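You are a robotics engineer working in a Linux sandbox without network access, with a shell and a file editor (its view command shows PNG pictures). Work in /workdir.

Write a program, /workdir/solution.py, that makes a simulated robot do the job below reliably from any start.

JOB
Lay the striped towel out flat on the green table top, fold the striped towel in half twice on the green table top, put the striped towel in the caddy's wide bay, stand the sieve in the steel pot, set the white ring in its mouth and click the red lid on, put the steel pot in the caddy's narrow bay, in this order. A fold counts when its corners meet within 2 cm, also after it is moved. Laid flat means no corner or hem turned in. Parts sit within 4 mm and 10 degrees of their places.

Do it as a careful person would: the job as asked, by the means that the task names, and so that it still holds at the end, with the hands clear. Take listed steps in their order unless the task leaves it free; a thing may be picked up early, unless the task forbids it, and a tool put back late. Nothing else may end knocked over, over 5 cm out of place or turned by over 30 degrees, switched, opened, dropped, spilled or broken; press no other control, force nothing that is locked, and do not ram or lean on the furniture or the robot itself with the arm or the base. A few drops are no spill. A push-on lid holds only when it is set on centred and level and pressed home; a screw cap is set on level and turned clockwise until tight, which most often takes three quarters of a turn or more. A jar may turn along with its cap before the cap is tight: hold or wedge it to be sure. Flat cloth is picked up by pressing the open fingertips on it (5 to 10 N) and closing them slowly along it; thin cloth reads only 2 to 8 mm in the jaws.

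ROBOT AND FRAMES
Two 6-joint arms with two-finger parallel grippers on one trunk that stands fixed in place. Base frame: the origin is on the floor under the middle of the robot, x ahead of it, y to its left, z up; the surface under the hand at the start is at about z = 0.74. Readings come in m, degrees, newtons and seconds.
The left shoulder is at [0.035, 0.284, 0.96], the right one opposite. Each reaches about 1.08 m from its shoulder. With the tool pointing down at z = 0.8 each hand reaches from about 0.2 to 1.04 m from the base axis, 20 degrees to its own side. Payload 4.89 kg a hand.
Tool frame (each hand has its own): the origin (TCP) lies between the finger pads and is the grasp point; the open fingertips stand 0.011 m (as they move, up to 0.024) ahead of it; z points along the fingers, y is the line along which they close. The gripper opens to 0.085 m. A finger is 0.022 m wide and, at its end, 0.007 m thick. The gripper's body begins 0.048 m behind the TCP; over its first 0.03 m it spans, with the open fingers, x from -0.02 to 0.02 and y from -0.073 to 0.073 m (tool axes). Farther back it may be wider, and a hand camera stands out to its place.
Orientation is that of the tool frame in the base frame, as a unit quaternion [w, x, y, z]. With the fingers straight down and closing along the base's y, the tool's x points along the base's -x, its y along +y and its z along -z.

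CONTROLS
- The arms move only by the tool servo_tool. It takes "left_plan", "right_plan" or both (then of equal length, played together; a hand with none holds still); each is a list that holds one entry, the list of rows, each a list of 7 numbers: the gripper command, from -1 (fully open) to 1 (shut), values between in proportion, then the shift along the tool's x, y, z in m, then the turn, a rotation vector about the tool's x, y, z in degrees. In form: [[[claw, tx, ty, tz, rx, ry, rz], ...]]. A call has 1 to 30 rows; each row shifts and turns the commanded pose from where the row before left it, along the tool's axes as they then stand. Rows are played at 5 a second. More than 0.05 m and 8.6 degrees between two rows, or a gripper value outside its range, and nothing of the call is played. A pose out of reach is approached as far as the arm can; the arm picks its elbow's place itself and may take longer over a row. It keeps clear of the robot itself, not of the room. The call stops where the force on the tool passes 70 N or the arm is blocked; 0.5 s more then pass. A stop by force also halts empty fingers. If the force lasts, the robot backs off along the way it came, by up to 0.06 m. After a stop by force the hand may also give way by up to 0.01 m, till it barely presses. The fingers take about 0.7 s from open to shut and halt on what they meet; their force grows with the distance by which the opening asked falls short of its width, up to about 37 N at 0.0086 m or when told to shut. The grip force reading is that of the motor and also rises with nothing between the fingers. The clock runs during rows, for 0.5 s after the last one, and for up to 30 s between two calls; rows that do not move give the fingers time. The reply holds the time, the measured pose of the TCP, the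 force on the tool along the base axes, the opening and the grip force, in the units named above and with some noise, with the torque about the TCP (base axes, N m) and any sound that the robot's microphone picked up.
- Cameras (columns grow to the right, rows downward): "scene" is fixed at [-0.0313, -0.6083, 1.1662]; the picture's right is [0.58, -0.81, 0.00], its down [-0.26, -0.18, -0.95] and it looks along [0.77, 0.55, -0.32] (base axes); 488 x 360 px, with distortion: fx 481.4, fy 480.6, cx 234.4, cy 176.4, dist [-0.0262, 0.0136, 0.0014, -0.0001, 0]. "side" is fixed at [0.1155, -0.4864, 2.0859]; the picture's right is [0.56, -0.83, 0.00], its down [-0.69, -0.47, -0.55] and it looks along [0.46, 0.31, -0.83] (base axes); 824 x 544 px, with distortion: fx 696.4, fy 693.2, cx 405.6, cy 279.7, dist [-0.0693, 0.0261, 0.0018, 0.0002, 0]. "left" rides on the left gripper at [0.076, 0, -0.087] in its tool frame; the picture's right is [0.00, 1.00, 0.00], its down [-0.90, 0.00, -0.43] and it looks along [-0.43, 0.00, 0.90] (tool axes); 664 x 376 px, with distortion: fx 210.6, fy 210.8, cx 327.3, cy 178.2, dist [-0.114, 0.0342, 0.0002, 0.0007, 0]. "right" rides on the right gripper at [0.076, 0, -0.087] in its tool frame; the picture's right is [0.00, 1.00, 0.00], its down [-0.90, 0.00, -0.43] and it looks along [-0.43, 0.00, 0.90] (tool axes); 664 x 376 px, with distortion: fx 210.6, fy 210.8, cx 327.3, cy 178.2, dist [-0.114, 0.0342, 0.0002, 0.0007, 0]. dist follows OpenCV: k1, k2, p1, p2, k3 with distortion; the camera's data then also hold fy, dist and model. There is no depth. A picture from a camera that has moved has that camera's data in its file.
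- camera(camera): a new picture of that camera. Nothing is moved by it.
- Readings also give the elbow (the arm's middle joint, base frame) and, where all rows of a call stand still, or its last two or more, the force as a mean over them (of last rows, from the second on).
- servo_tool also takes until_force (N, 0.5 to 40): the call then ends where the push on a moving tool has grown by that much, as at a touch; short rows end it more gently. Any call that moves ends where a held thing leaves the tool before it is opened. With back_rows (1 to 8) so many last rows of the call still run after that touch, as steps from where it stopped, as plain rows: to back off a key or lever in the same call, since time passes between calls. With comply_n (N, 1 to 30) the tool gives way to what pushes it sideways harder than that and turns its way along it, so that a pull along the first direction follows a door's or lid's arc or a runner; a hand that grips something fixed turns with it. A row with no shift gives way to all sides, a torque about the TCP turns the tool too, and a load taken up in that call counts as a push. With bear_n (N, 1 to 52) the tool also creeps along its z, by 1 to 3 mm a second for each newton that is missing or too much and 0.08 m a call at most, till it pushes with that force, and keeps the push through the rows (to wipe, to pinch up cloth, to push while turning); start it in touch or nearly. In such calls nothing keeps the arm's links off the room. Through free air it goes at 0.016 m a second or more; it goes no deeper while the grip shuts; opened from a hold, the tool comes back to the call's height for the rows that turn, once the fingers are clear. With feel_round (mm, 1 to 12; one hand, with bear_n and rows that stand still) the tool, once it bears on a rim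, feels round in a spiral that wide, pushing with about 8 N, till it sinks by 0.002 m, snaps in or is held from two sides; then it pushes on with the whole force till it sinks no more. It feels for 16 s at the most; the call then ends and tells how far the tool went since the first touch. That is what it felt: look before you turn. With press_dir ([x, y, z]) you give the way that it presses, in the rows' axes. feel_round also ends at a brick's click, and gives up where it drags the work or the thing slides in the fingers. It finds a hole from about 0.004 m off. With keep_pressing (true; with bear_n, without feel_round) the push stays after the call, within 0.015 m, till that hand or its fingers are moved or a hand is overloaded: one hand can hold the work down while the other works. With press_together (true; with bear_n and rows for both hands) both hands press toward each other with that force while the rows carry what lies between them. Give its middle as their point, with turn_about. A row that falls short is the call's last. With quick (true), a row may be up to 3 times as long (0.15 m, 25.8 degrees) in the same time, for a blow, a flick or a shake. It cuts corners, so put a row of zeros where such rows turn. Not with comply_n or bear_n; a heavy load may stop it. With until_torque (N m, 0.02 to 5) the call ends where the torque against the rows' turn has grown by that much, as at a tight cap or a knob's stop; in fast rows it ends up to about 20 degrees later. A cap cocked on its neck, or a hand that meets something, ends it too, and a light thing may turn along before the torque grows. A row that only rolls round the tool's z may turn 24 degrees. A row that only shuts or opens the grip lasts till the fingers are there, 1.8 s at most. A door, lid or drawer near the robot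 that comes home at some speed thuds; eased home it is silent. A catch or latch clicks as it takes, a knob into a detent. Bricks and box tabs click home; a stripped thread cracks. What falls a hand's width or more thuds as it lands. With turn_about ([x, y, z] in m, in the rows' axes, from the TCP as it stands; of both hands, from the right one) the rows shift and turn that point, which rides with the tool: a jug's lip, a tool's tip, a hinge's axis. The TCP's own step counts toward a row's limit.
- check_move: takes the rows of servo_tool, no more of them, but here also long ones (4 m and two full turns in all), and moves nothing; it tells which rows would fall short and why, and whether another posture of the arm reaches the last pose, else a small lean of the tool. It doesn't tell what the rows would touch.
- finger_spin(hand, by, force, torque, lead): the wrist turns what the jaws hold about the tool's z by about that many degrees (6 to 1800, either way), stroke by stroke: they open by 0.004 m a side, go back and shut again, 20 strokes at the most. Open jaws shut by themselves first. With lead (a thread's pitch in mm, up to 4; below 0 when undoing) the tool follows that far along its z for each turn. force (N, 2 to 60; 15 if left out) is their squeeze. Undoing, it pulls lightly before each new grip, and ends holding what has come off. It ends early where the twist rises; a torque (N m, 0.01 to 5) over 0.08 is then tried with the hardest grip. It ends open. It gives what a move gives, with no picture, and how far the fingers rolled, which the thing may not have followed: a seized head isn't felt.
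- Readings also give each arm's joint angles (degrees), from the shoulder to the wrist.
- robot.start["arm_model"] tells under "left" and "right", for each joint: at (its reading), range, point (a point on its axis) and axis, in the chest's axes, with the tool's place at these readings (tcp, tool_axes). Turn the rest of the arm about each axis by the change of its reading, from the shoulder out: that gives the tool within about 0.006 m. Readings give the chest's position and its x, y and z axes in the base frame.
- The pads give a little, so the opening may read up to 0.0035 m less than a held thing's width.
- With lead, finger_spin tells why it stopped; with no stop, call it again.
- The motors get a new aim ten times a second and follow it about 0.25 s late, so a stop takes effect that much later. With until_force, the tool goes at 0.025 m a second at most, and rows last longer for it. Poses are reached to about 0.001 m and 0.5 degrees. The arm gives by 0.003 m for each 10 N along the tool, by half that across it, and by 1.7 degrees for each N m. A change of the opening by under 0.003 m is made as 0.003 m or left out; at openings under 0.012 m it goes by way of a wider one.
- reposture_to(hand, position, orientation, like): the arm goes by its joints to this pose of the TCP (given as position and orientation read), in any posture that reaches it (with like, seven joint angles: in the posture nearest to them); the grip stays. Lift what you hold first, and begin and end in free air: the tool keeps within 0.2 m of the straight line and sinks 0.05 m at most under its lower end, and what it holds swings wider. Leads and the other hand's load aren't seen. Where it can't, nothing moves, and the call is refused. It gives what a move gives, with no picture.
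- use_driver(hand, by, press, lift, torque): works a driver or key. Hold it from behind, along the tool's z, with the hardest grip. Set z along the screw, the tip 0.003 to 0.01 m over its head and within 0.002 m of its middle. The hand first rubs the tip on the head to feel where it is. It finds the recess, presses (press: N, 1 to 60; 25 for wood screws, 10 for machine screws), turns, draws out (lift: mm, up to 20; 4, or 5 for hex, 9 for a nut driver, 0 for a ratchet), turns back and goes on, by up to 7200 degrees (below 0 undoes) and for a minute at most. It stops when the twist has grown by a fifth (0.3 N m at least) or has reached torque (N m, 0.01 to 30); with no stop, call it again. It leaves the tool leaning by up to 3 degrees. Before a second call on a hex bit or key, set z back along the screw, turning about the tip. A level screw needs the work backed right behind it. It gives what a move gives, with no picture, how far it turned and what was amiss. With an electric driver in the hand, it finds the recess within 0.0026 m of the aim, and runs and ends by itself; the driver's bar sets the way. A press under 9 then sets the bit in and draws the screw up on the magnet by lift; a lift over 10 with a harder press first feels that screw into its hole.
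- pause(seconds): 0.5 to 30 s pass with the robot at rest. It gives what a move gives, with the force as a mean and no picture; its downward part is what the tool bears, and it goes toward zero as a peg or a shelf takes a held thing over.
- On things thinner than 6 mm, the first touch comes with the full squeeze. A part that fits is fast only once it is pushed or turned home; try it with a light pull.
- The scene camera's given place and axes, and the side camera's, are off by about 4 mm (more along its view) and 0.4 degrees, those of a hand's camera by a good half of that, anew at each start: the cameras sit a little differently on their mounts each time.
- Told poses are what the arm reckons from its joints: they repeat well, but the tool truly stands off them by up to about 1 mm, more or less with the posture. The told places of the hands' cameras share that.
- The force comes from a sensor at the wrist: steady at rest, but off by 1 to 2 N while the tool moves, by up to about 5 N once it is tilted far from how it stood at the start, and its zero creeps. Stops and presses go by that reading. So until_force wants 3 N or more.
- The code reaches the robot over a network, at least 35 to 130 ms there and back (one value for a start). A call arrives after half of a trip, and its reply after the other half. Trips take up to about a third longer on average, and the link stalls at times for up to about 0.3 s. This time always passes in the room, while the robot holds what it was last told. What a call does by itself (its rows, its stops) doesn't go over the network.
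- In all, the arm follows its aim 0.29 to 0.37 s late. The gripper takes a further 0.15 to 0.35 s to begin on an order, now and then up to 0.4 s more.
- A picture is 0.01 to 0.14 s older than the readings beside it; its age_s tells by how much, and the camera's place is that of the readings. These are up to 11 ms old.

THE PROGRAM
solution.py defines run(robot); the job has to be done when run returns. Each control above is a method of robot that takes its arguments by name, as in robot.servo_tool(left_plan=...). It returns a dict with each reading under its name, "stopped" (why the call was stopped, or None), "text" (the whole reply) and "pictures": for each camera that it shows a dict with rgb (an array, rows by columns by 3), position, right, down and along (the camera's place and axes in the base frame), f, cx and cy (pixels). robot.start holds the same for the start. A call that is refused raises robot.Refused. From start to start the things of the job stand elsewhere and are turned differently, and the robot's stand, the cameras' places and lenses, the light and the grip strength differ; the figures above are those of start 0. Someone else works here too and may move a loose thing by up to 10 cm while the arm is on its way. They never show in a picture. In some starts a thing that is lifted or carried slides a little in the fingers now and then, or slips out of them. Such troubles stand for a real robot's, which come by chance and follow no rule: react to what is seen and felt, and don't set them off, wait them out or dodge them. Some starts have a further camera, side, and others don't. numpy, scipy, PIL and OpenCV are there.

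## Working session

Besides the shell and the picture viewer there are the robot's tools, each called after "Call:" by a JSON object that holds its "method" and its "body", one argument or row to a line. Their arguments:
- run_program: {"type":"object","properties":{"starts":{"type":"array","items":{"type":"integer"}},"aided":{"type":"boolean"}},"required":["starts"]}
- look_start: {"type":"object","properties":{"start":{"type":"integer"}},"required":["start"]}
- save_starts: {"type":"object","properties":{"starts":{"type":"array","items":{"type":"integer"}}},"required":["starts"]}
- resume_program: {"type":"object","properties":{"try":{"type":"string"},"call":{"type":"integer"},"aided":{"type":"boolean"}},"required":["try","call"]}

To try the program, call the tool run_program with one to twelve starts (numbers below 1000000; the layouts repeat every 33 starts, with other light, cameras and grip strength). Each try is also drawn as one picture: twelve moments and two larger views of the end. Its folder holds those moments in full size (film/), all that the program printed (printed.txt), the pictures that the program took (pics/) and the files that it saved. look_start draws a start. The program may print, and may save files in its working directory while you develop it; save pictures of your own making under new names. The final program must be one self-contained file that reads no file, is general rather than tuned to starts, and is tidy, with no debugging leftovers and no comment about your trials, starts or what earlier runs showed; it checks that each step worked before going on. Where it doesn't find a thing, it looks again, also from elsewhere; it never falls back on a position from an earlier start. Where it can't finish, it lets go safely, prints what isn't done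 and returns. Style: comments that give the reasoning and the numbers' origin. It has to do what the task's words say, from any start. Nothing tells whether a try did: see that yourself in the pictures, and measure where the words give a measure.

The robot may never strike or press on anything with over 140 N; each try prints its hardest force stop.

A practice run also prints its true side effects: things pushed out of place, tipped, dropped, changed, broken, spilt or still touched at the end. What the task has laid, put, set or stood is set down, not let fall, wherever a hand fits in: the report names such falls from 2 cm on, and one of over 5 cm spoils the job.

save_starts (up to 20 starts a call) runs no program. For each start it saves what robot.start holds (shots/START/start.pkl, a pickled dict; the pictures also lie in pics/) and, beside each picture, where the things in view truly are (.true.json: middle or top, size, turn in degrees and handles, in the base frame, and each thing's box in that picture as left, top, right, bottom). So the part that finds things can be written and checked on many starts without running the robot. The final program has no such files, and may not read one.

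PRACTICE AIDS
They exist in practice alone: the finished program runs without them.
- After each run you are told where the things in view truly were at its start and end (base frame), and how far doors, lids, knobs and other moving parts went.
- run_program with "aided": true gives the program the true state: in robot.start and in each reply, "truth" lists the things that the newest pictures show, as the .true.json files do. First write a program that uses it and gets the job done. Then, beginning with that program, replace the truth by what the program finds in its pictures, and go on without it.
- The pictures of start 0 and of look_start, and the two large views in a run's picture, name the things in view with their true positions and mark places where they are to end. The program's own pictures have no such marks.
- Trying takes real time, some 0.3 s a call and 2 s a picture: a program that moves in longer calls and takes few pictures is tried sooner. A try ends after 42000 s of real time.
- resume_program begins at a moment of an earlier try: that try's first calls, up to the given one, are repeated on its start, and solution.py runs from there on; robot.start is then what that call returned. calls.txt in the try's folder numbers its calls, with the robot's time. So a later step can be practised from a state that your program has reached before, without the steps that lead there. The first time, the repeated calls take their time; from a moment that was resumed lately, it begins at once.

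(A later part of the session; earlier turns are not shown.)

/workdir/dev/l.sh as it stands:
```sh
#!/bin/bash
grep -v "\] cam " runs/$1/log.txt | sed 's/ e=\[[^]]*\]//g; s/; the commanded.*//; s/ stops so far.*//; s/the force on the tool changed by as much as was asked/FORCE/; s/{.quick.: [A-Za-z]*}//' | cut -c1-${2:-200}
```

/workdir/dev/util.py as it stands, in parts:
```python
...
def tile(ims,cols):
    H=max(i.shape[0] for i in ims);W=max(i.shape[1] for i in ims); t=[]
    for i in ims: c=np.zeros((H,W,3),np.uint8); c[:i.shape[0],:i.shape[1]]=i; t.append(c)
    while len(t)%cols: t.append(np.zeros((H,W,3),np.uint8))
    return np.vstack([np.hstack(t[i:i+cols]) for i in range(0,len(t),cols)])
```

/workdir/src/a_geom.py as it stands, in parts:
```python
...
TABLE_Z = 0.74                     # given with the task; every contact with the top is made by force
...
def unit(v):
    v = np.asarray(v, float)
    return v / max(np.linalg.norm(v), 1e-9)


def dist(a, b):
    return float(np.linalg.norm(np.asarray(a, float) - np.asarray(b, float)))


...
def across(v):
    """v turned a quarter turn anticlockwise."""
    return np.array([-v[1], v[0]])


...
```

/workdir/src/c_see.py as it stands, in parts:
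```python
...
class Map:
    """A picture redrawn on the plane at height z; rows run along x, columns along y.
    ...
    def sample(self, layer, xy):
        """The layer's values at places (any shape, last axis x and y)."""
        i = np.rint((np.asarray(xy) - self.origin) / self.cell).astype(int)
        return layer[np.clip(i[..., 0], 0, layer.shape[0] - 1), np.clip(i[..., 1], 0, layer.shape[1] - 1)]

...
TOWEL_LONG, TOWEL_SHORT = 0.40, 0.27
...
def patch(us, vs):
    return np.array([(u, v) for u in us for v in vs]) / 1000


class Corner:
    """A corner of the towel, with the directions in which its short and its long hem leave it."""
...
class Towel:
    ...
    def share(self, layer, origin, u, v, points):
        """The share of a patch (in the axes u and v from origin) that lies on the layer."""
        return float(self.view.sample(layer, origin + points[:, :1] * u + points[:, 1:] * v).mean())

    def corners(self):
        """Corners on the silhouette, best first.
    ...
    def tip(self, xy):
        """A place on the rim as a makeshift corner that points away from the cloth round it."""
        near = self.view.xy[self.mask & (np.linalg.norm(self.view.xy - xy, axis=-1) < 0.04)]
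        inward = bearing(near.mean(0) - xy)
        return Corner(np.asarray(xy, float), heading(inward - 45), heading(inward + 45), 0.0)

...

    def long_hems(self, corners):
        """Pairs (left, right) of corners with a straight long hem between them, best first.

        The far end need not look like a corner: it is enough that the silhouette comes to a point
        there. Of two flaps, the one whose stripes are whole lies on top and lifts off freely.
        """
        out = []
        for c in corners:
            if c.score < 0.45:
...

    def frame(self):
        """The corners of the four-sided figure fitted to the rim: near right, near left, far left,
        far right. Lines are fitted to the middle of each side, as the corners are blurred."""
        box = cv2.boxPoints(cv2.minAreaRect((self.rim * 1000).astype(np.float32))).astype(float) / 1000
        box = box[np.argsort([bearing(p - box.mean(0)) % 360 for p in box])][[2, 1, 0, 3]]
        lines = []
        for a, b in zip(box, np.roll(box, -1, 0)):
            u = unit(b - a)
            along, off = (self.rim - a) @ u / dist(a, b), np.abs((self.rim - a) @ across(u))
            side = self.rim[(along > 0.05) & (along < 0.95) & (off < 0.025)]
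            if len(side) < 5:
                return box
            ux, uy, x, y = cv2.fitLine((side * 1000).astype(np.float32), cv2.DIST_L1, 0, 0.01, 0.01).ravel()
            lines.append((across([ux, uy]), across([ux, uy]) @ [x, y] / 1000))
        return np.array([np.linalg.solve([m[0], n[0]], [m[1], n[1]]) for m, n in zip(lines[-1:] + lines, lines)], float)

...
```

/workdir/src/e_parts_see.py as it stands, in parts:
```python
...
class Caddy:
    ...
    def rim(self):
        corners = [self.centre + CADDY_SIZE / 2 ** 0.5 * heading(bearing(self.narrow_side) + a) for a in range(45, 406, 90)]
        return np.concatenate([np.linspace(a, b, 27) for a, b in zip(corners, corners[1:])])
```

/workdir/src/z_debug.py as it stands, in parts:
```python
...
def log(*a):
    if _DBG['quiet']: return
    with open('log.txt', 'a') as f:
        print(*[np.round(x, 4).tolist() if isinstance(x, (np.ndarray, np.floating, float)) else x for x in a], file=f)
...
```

View /workdir/dev/m.png

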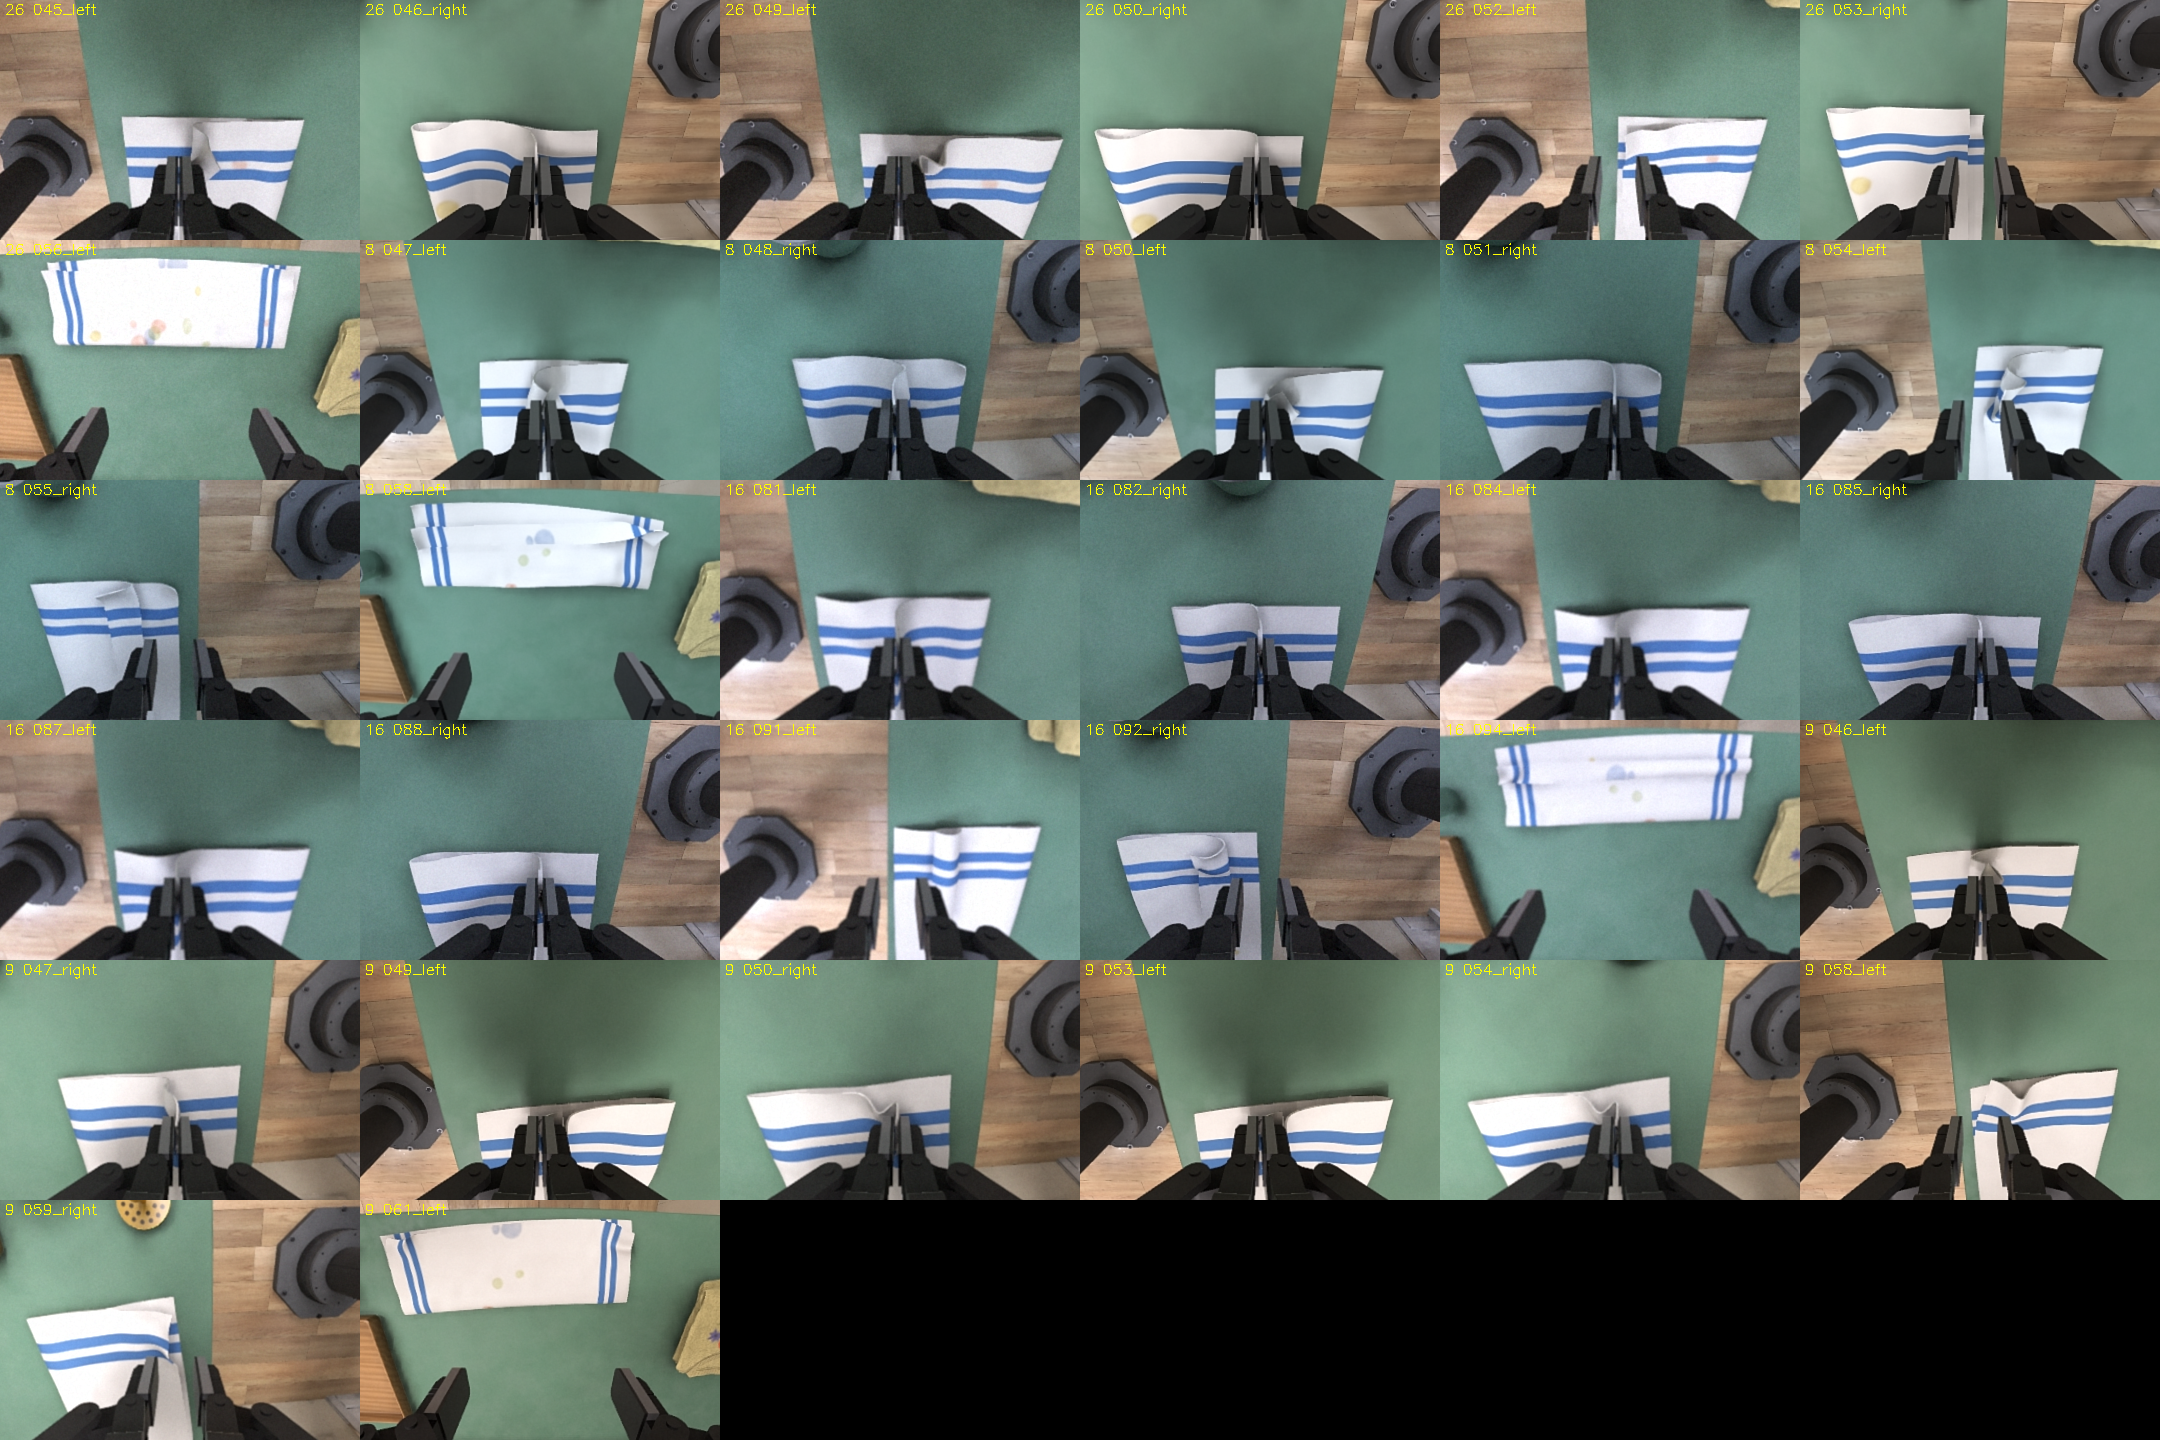

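```bash
cd /workdir
python3 - <<'E'
import cv2,numpy as np,sys,glob,re
sys.path.insert(0,'dev'); from util import tile
ims=[]
for r in sorted(glob.glob('runs/020_*')):
    L=open(r+'/log.txt').read().split('\n'); last=None; prev=None
    for l in L:
        m=re.match(r'\[(\d+)\] cam',l)
        if m: last=int(m[1])
        if l.startswith('hem') and prev=='hang':
            im=cv2.imread(f'{r}/v{last:03d}.png')[10:290,40:500].copy()
            pts=re.findall(r'\[(-?[\d.]+), (-?[\d.]+)\]',l)
            for x,y in pts[:2]: cv2.circle(im,(int((float(y)+0.14)*750)-40,int((float(x)-0.58)*750)-10),9,(0,0,0),2)
            cv2.putText(im,r[14:]+f' {last}',(5,20),0,0.6,(0,255,255),2); ims.append(im)
        if l.startswith(('hem','hang')): prev=l.split()[0]
cv2.imwrite('dev/m.png',tile(ims,4)); print(len(ims))
import pickle
s=pickle.load(open('shots/0/start.pkl','rb'))
for h in ('left','right'): print([ (j['range']) for j in s['arm_model'][h]['joints']] if 'joints' in s['arm_model'][h] else s['arm_model'][h])
E
```

```text
16
{'at': [10.65, 3.33, 0.0, 104.23, 107.57, 90.0, 10.62], 'range': [[-170.0, 170.0], [-95.0, 112.0], [0.0, 0.0], [2.0, 164.0], [-66.0, 273.0], [-170.0, 170.0], [-175.0, 175.0]], 'point': [[0.06, 0.42, 0.0], [0.0345, 0.2844, 0.0], [0.0345, 0.2844, 0.0], [0.0829, 0.4086, 0.4243], [0.4502, 0.3395, 0.306], [0.4268, 0.2146, 0.306], [0.5251, 0.1962, 0.2061]], 'axis': [[0.0, 0.0, -1.0], [0.1849, 0.9828, 0.0], [0.0, 0.0, 0.0], [0.1849, 0.9828, 0.0], [-0.1849, -0.9828, 0.0], [0.9828, -0.1849, 0.0003], [-0.0003, 0.0001, 1.0]], 'slides': [False, False, False, False, False, False, False], 'tcp': [0.5251, 0.1961, 0.064], 'tool_axes': [[-1.0, 0.0007, -0.0003], [0.0007, 1.0, -0.0001], [0.0003, -0.0001, -1.0]]}
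{'at': [-3.98, 18.48, 0.0, 86.59, 105.17, 90.0, -3.97], 'range': [[-170.0, 170.0], [-95.0, 112.0], [0.0, 0.0], [2.0, 164.0], [-66.0, 273.0], [-170.0, 170.0], [-175.0, 175.0]], 'point': [[0.06, -0.42, 0.0], [0.0696, -0.2823, 0.0], [0.0696, -0.2823, 0.0], [0.1949, -0.4224, 0.4031], [0.5725, -0.4486, 0.3011], [0.5813, -0.3219, 0.3011], [0.6812, -0.3289, 0.2013]], 'axis': [[0.0, 0.0, 1.0], [0.0694, 0.9976, 0.0], [0.0, 0.0, 0.0], [0.0694, 0.9976, 0.0], [-0.0694, -0.9976, 0.0], [-0.9976, 0.0694, -0.0016], [0.0016, -0.0002, -1.0]], 'slides': [False, False, False, False, False, False, False], 'tcp': [0.6815, -0.3289, 0.0593], 'tool_axes': [[-1.0, 0.0002, -0.0016], [0.0002, 1.0, -0.0002], [0.0016, -0.0002, -1.0]]}
```

View /workdir/dev/m.png

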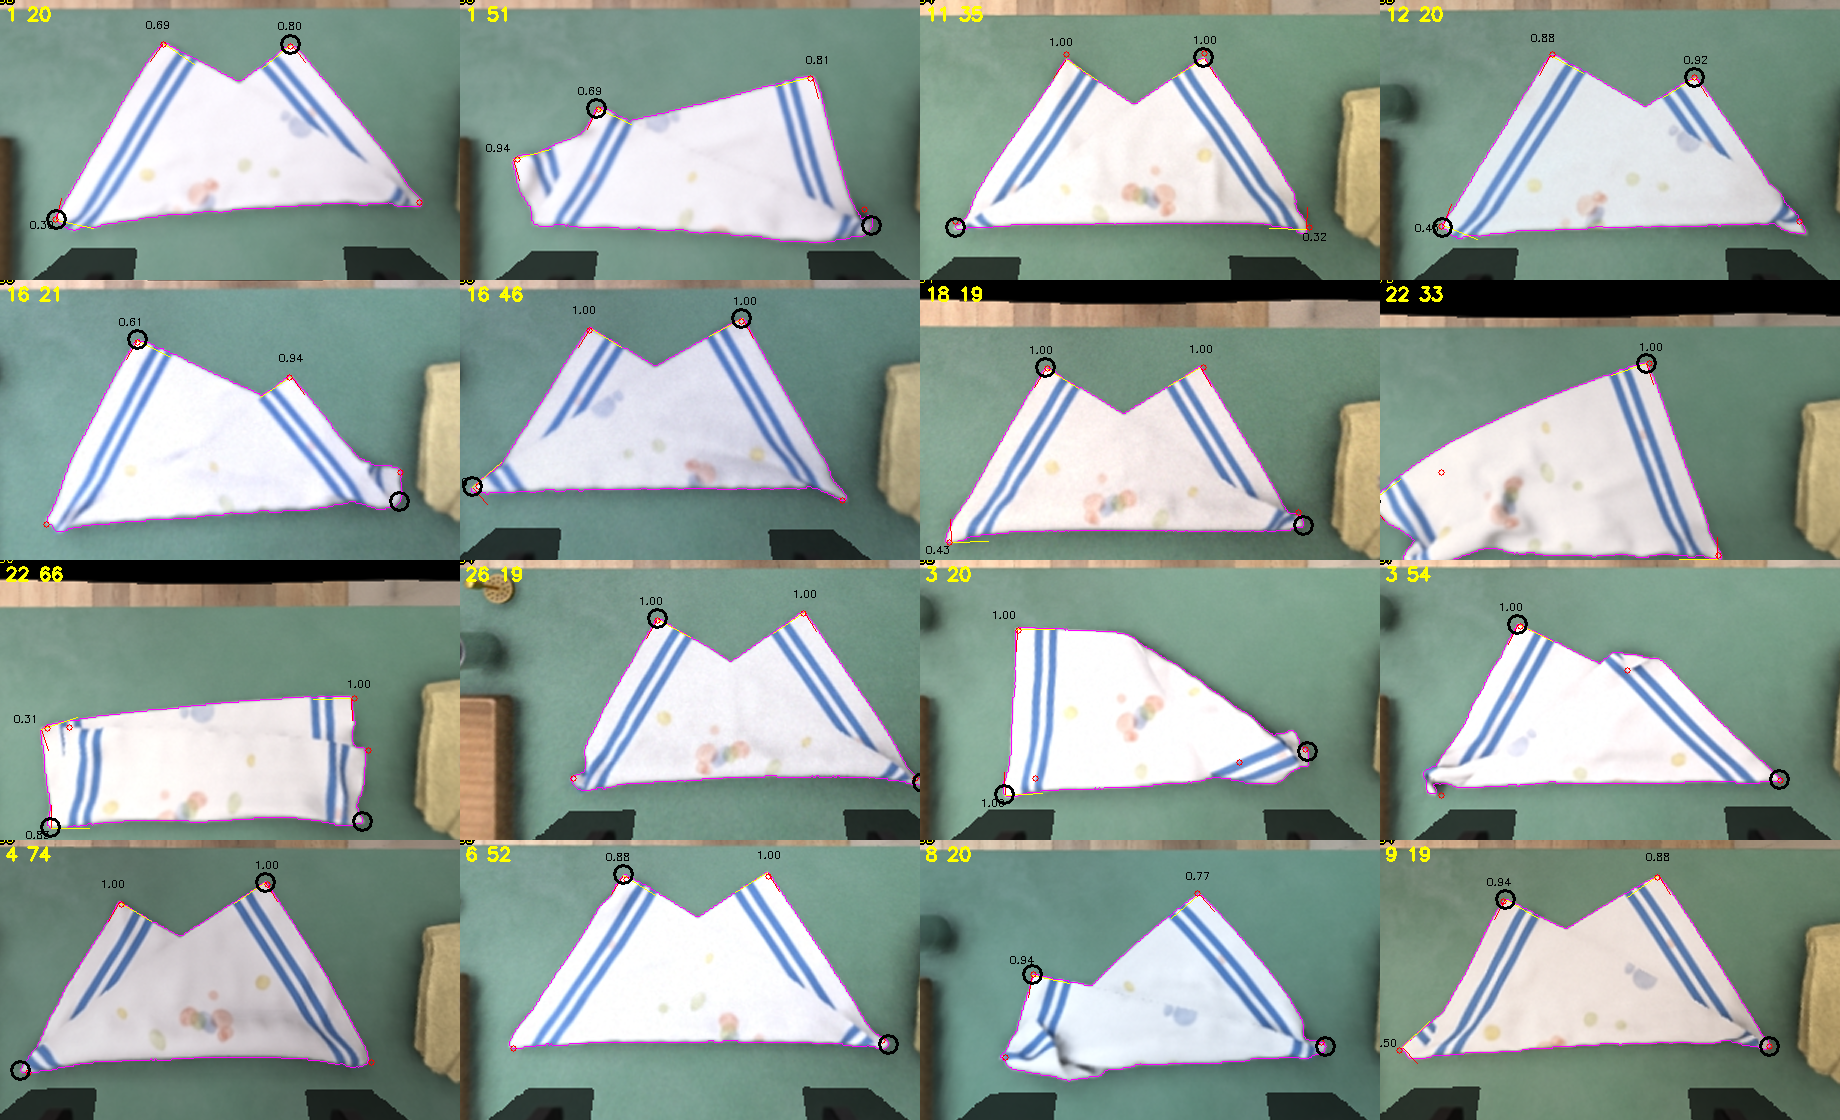

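```bash
cd /workdir; bash dev/l.sh 020_start3 230 | grep -v TRUE | awk '/^\[7[0-9]\]|^hem|^flat|^\[(2[0-9])\]/' | tail -32; echo; bash dev/l.sh 020_start22 230 | grep -v TRUE | sed -n '28,62p'
```

```text
flat? [0.0801, 0.1374, 0.2461, 0.2794] [0.055, 0.007, 0.003, 0.0188] 0.055 [0.4963, 0.4765, 0.3235] -0.009
flat? [0.1892, 0.2222, 0.3344, 0.4039] [0.0017, 0.0935, 0.0159, 0.0046] 0.0935 [1.0, 1.0] 0.0388
hem False [([0.848, 0.43], 0.0), ([0.906, 0.026], 1.0)] [(-82, 0), (98, 28)]
[21] t=47.8 +3.0 7 rows  | l [0.8367, 0.4054, 0.8318] F=[-0.2, 0.2, 0.0] w=0.0396 | r [0.8933, 0.0086, 0.829] F=[-1.7, 0.2, -1.3] w=0.0404
[22] t=49.1 +1.3 3 rows  | l [0.8366, 0.4053, 0.767] F=[-0.6, 0.1, 0.7] w=0.0396 | r [0.8895, 0.0315, 0.7701] F=[-1.4, -0.3, -0.7] w=0.0404
[23] t=52.7 +3.6 10 rows {'bear_n': 7} | l [0.8178, 0.4028, 0.7658] F=[1.4, -0.2, 7.5] w=0.0052 | r [0.8726, 0.0309, 0.7664] F=[4.4, -0.0, 8.0] w=0.0116
[24] t=55.3 +2.6 9 rows  | l [0.7019, 0.4142, 1.0619] F=[0.1, -0.1, -0.4] w=0.0052 | r [0.7002, 0.0467, 1.0597] F=[0.4, 0.7, -0.3] w=0.0116
[25] t=56.9 +1.6 1 rows {'until_force': 3} | l [0.7022, 0.4277, 1.0621] F=[-0.4, -2.3, -0.3] w=0.0052 | r [0.7002, 0.0346, 1.0601] F=[-0.3, 2.1, 0.5] w=0.012 !! stopped in row 1 (left hand): FORCE
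[26] t=61.9 +5.0 21 rows  | l [0.8637, 0.4227, 0.7755] F=[-0.1, -0.1, -0.3] w=0.0052 | r [0.8647, 0.0332, 0.7776] F=[-0.1, 0.7, -0.3] w=0.012
[27] t=70.0 +8.1 11 rows  | l [0.8973, 0.4229, 0.8254] F=[-0.4, -0.2, -0.4] w=0.0224 | r [0.8989, 0.0332, 0.8272] F=[0.3, 0.0, -0.9] w=0.0224
[28] t=72.5 +2.5 8 rows  | l [0.7668, 0.2303, 1.0508] F=[-0.5, -0.5, -0.5] w=0.0852 | r [0.6186, -0.2504, 1.0207] F=[0.2, -0.3, -0.5] w=0.0852
flat? [0.1685, 0.2204, 0.3589, 0.403] [0.0011, 0.1058, 0.0108, 0.0007] 0.1058 [1.0, 1.0, 0.3336] -0.0064
hem False [([0.912, 0.404], 0.0), ([0.888, 0.024], 1.0)] [(-94, 0), (86, 12)]
flat? [0.1408, 0.2271, 0.3623, 0.4019] [0.0022, 0.0248, 0.0031, 0.0039] 0.0499 [1.0, 0.9375, 0.875] -0.0085
flat? [0.192, 0.2204, 0.2484, 0.4802] [0.0041, 0.0015, 0.0032, 0.0051] 0.0158 [1.0] 0.0279
hem False [([0.886, 0.446], 0.0), ([0.679, 0.097], 1.0)] [(59, 0), (59, 0)]
flat? [0.0253, 0.2818, 0.4195, 0.5369] [0.0074, 0.0255, 0.0023, 0.0009] 0.0405 [1.0, 1.0] 0.2261
hem False [([0.904, 0.45], 0.0), ([0.893, 0.032], 1.0)] [(-91, 0), (89, 16)]
[70] t=179.2 +3.8 11 rows  | l [0.898, 0.424, 0.8261] F=[-0.4, -0.6, -0.2] w=0.022 | r [0.8975, 0.0358, 0.8261] F=[0.3, -0.2, -0.4] w=0.0216
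[71] t=181.7 +2.5 8 rows  | l [0.7677, 0.2304, 1.0502] F=[0.2, 0.0, 0.0] w=0.0852 | r [0.6221, -0.2508, 1.0203] F=[-0.1, 0.1, -0.5] w=0.0852
[73] t=183.1 +1.4 2 rows  | l [0.7701, 0.2205, 1.0805] F=[-0.7, -0.1, -0.3] w=0.0852 | r [0.6221, -0.2509, 1.0203] F=[0.1, 0.5, -0.2] w=0.0852
flat? [0.2732, 0.2772, 0.3465, 0.4042] [0.0055, 0.0, 0.0015, 0.0012] 0.0073 [1.0, 1.0, 0.7] 0.0689
[75] t=185.9 +2.8 9 rows  | l [0.6307, 0.0442, 0.8315] F=[-0.3, 0.1, 0.5] w=0.0444
[76] t=187.3 +1.4 3 rows  | l [0.631, 0.0441, 0.7673] F=[-0.3, 0.0, 0.5] w=0.0444
[77] t=190.5 +3.2 10 rows {'bear_n': 7} | l [0.6174, 0.0601, 0.7654] F=[0.6, -1.4, 6.8] w=0.0032
[78] t=197.3 +6.8 30 rows  | l [0.7199, 0.038, 1.2099] F=[-0.7, 0.1, 0.0] w=0.0032
[79] t=202.1 +4.8 20 rows  | l [0.7407, 0.4542, 0.9011] F=[-0.3, 0.3, -0.2] w=0.0032
flat? [0.2044, 0.2459, 0.5199, 0.6471] [0.1858, 0.0041, 0.0005, 0.0356] 0.1858 [1.0, 0.8941, 0.7169] -0.1738

[25] t=54.3 +3.0 10 rows {'bear_n': 7} | r [0.729, 0.0836, 0.7645] F=[1.7, -0.6, 5.8] w=0.0028
[26] t=57.4 +3.1 8 rows  | l [0.7513, 0.3441, 1.0615] F=[0.3, -0.2, 0.1] w=0.0028 | r [0.7521, 0.0165, 1.0619] F=[0.2, 0.4, -0.2] w=0.0028
[27] t=60.5 +3.1 2 rows {'until_force': 3} | l [0.7514, 0.3962, 1.0616] F=[0.1, -2.0, 0.0] w=0.0028 | r [0.7531, -0.0364, 1.0611] F=[0.1, 1.8, -0.4] w=0.0028 !! stopped in row 2 (left hand): FORCE
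span 0.4277 1.9
[28] t=65.4 +4.9 21 rows  | l [0.9099, 0.3957, 0.7835] F=[-0.5, -2.4, 0.0] w=0.0028 | r [0.9075, -0.0358, 0.7855] F=[-0.1, 2.9, -0.3] w=0.0028
[29] t=69.2 +3.8 11 rows  | l [0.9441, 0.3963, 0.8336] F=[-0.1, -0.3, 0.2] w=0.0217 | r [0.9418, -0.0362, 0.8365] F=[1.0, 0.7, 0.1] w=0.0217
[30] t=71.4 +2.2 7 rows  | l [0.8186, 0.18, 1.0483] F=[0.1, -0.2, -0.2] w=0.0851 | r [0.6199, -0.2504, 1.0207] F=[0.8, 0.0, -0.5] w=0.0851
[32] t=72.7 +1.3 2 rows  | l [0.8394, 0.1331, 1.0786] F=[0.1, -0.1, -0.1] w=0.0851 | r [0.6199, -0.2504, 1.0207] F=[0.2, 0.3, -0.2] w=0.0851
flat? [0.1161, 0.284, 0.4117, 0.4195] [0.0272, 0.0084, 0.0031, 0.0014] 0.0272 [1.0, 0.6353, 0.4853] 0.069
hem True [([0.704, 0.268], 1.0), ([0.889, -0.1], 0.64)] [(-63, 0), (117, -4)]
[34] t=75.3 +2.6 8 rows  | l [0.7209, 0.257, 0.8324] F=[0.4, 0.1, 0.0] w=0.0318 | r [0.8862, -0.0744, 0.8343] F=[-0.1, -0.2, -0.3] w=0.0325
[35] t=76.7 +1.4 3 rows  | l [0.7213, 0.2577, 0.7672] F=[0.1, 0.1, 0.7] w=0.0318 | r [0.8875, -0.0776, 0.7696] F=[0.4, -0.6, 0.5] w=0.0325
[36] t=80.0 +3.3 10 rows {'bear_n': 7} | l [0.7357, 0.2648, 0.7653] F=[-1.9, -0.9, 6.8] w=0.0 | r [0.902, -0.0709, 0.7653] F=[-1.8, -1.1, 6.6] w=0.0021
[37] t=83.8 +3.8 8 rows  | l [0.7349, 0.2649, 0.8225] F=[0.4, 0.1, -0.4] w=0.0399 | r [0.9025, -0.0707, 0.8208] F=[0.1, -0.2, 0.0] w=0.0399
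[38] t=86.3 +2.5 9 rows  | l [0.8174, 0.1791, 1.0484] F=[-0.1, 0.0, 0.0] w=0.0847 | r [0.621, -0.2505, 1.0182] F=[0.3, 0.4, -0.1] w=0.0851
[40] t=87.7 +1.4 2 rows  | l [0.8414, 0.1318, 1.0789] F=[0.1, -0.1, 0.2] w=0.0847 | r [0.621, -0.2505, 1.0172] F=[0.6, -0.1, -0.3] w=0.0851
flat? [0.1005, 0.276, 0.4147, 0.4338] [0.0166, 0.0036, 0.001, 0.0034] 0.0251 [1.0, 1.0, 0.4902] 0.0785
hem True [([0.704, 0.264], 1.0), ([0.888, -0.106], 1.0)] [(-64, 0), (116, 0)]
[42] t=90.9 +3.2 8 rows  | l [0.7205, 0.2516, 0.8325] F=[-0.2, 0.2, 0.2] w=0.0325 | r [0.8893, -0.0844, 0.8309] F=[0.0, -0.1, 0.0] w=0.0325
[43] t=92.2 +1.3 3 rows  | l [0.721, 0.2515, 0.7671] F=[0.1, 0.5, 0.3] w=0.0325 | r [0.889, -0.0844, 0.7654] F=[0.4, 0.3, 0.1] w=0.0325
[44] t=95.2 +3.0 10 rows {'bear_n': 7} | l [0.735, 0.2577, 0.7654] F=[-1.5, -1.8, 7.6] w=0.0018 | r [0.9039, -0.077, 0.7647] F=[-1.4, 0.2, 6.4] w=0.0018
[45] t=97.7 +2.5 9 rows  | l [0.7528, 0.3673, 1.0621] F=[0.5, -0.7, -0.1] w=0.0007 | r [0.7531, -0.0095, 1.0612] F=[0.6, 0.1, -0.6] w=0.0018
[46] t=100.3 +2.6 6 rows  | l [0.5986, 0.4197, 1.019] F=[-0.2, -0.2, 0.1] w=0.0851
[47] t=106.9 +6.6 29 rows  | r [0.7923, -0.1154, 0.9001] F=[0.3, 0.0, 0.1] w=0.0018
[48] t=108.3 +1.4 4 rows  | r [0.7917, -0.0265, 0.8021] F=[-0.1, -0.5, 0.2] w=0.0018
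[49] t=116.4 +8.1 11 rows  | r [0.792, -0.0266, 0.8515] F=[-0.1, -0.4, -0.1] w=0.0224
[50] t=118.4 +2.0 7 rows  | l [0.8174, 0.1789, 1.0478] F=[-0.5, 0.2, 0.3] w=0.0851 | r [0.6197, -0.2514, 1.0182] F=[1.0, 0.5, -0.1] w=0.0851
flat? [0.1232, 0.1324, 0.3027, 0.3221] [0.0233, 0.0298, 0.0106, 0.0101] 0.0298 [0.3459] 0.0127
hang [0.7266, 0.2058] 0.3459
[52] t=120.1 +1.7 4 rows  | l [0.744, 0.1934, 0.8302] F=[-0.1, -0.2, -0.2] w=0.0437
[53] t=121.4 +1.3 3 rows  | l [0.7444, 0.1932, 0.7655] F=[0.3, -0.3, 2.0] w=0.0437
[54] t=124.4 +3.0 10 rows {'bear_n': 7} | l [0.7318, 0.1765, 0.7671] F=[0.9, 1.9, 7.0] w=0.0032
[55] t=130.7 +6.3 28 rows  | l [0.7922, 0.4031, 0.9029] F=[-0.1, -0.5, 0.5] w=0.0028
[56] t=132.5 +1.8 6 rows  | r [0.8225, 0.0635, 0.9969] F=[0.6, 0.4, 0.1] w=0.0851
trail [([0.734, 0.098], 0.0)] on_hem 0 (np.float64(87.45599835566178), 0)
```

```bash
cd /workdir; cp src/d_towel.py dev/d_towel_020.py; cat dev/util.py; python3 - <<'E'
import re
s=open('src/c_see.py').read()
a=s.index('    def long_hems(self'); b=s.index('    def frame(self)')
new='''    def stripe_run(self, corner):
        """How much of the two stripes runs on unbroken from a corner; 1 is the whole short hem."""
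        _, labels = cv2.connectedComponents(self.blue.astype(np.uint8), connectivity=4)
        points = patch((10, 20, 30), np.arange(22, 58, 2))
        own = np.unique(self.view.sample(labels, corner.xy + points[:, :1] * corner.short + points[:, 1:] * corner.long))
        run = (self.view.xy[np.isin(labels, own[own > 0])] - corner.xy) @ corner.short
        counts = np.histogram(run, np.arange(0.01, TOWEL_SHORT - 0.02, 0.01))[0]
        return float(np.minimum(1, counts / max(1, 0.85 * np.median(counts[:8]))).mean())

    def long_hems(self, corners):
        """Pairs (left, right) of corners with a straight long hem between them, best first.

        The far end need not look like a corner: it is enough that the silhouette comes to a point
        there. Of two flaps, the one whose stripes are whole lies on top and lifts off freely.
        """
        out = []
        for c in corners:
            if c.score < 0.45:
                continue
            reach = (self.rim - c.xy) @ c.long
            reach[np.abs((self.rim - c.xy) @ c.short) > 0.065] = 0
            ends = [e for e in corners if abs(dist(e.xy, c.xy) - TOWEL_LONG) < 0.025 and e.score > 0.45
                    and unit(e.xy - c.xy) @ c.long > 0.98 and e.long @ c.long < -0.9]
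            end = ends[0] if ends else self.tip(self.rim[reach.argmax()])
            along = unit(end.xy - c.xy)
            inward = across(along) * np.sign(across(along) @ c.short)
            covered = self.share(self.mask, c.xy, along, inward, patch(np.arange(30, 350, 10), (18,)))
            striped = self.share(self.blue, end.xy, -along, inward, patch(np.arange(15, 70, 3), (0, 6, 12, 18)))
            log('   cand', c.xy, round(c.score, 2), dist(end.xy, c.xy), covered, striped, self.stripe_run(c))  #DBG
            if not -0.06 < dist(end.xy, c.xy) - TOWEL_LONG < 0.04 or covered < 0.9 or striped < 0.07:
                continue
            end = Corner(end.xy, inward, -along, end.score)
            merit = 0.2 * c.score + end.score + 6 * self.stripe_run(c)
            # The hem that trailed behind in the last lay is the near one, and the likelier to be clean.
            merit += 0.4 * (inward[0] > 0.9) - 30 * max(0, TOWEL_LONG + 0.005 - dist(end.xy, c.xy)) * (end.score > 0)
            if abs(along[1]) > 0.3:
                out.append((merit, sorted((c, end), key=lambda k: -k.xy[1])))
        return [pair for _, pair in sorted(out, key=lambda o: -o[0])]

'''
s=s[:a]+new+s[b:]
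s+='''

def edge_near(picture, front, y):
    """From a close picture taken over the table: the x of its front edge at y, or `front` if it is hidden."""
    view = Map(picture, TABLE_Z, (front - 0.015, front + 0.015, y - 0.01, y + 0.01), cell=0.0005, jaws_open=False)
    on_top = view.table.mean(1) > 0.5
    return front - 0.015 + view.cell * (~on_top).sum() if on_top[-6:].all() and not on_top[2:8].any() else front
'''
open('src/c_see.py','w').write(s)
E
cat > dev/hems.py <<'E'
import sys,glob,re,os,cv2,numpy as np
sys.path.insert(0,'dev'); from util import *
G={}
exec(''.join(open(f'src/{n}.py').read() for n in ('a_geom','b_move','c_see','z_debug')),G)
G['log']=lambda *a: None
if os.environ.get('V'): G['log']=lambda *a: print(*[np.round(x,3) if not isinstance(x,str) else x for x in a])
ims=[]
for r in sys.argv[2:]:
    pics=sorted(glob.glob(f'{r}/pics/*.png'),key=lambda f:int(os.path.basename(f).split('_')[0])); pics=[p for p in pics if not os.path.basename(p).startswith('000')]
    k=0; prev=None
    for l in open(r+'/log.txt'):
        if re.match(r'\[\d+\] cam',l): k+=1
        if l.startswith(('hem','hang')):
            if prev and re.match(sys.argv[1],prev) and k<=len(pics):
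                t=G['Towel'](G['Map'](load_pic(pics[k-1])))
                if t.found:
                    if os.environ.get('V'): print(r,k)
                    cs=t.corners(); h=t.long_hems(cs)
                    im=G['draw_towel'](t,cs,r[5:]+f' {k}',box=(0.58,0.98,-0.12,0.56),k=0.9)
                    for c in (h[0] if h else []): cv2.circle(im,(int((c.xy[1]+0.12)*450),int((c.xy[0]-0.58)*450)),7,(0,0,0),2)
                    ims.append(cv2.resize(im,(306,180)))
            prev=l.split()[0]
cv2.imwrite('dev/m.png',tile(ims,6)); print(len(ims))
E
```

```text
import json,glob,pickle,cv2,numpy as np,os
def load_src(*names):
    g={}
    for n in names: exec(compile(open('/workdir/src/'+n).read(),n,'exec'),g)
    return g
def loadpic(f):
    c=json.load(open(f[:-4]+'.json')); c={k:(np.array(v) if isinstance(v,list) else v) for k,v in c.items()}
    c['rgb']=cv2.imread(f)[:,:,::-1].copy(); return c
def tile(ims,cols):
    H=max(i.shape[0] for i in ims);W=max(i.shape[1] for i in ims); t=[]
    for i in ims: c=np.zeros((H,W,3),np.uint8); c[:i.shape[0],:i.shape[1]]=i; t.append(c)
    while len(t)%cols: t.append(np.zeros((H,W,3),np.uint8))
    return np.vstack([np.hstack(t[i:i+cols]) for i in range(0,len(t),cols)])
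```

```bash
cd /workdir; sed -i 's/load_pic/loadpic/' dev/hems.py; python3 dev/hems.py hang runs/020_* runs/019_*
```

```text
53
```

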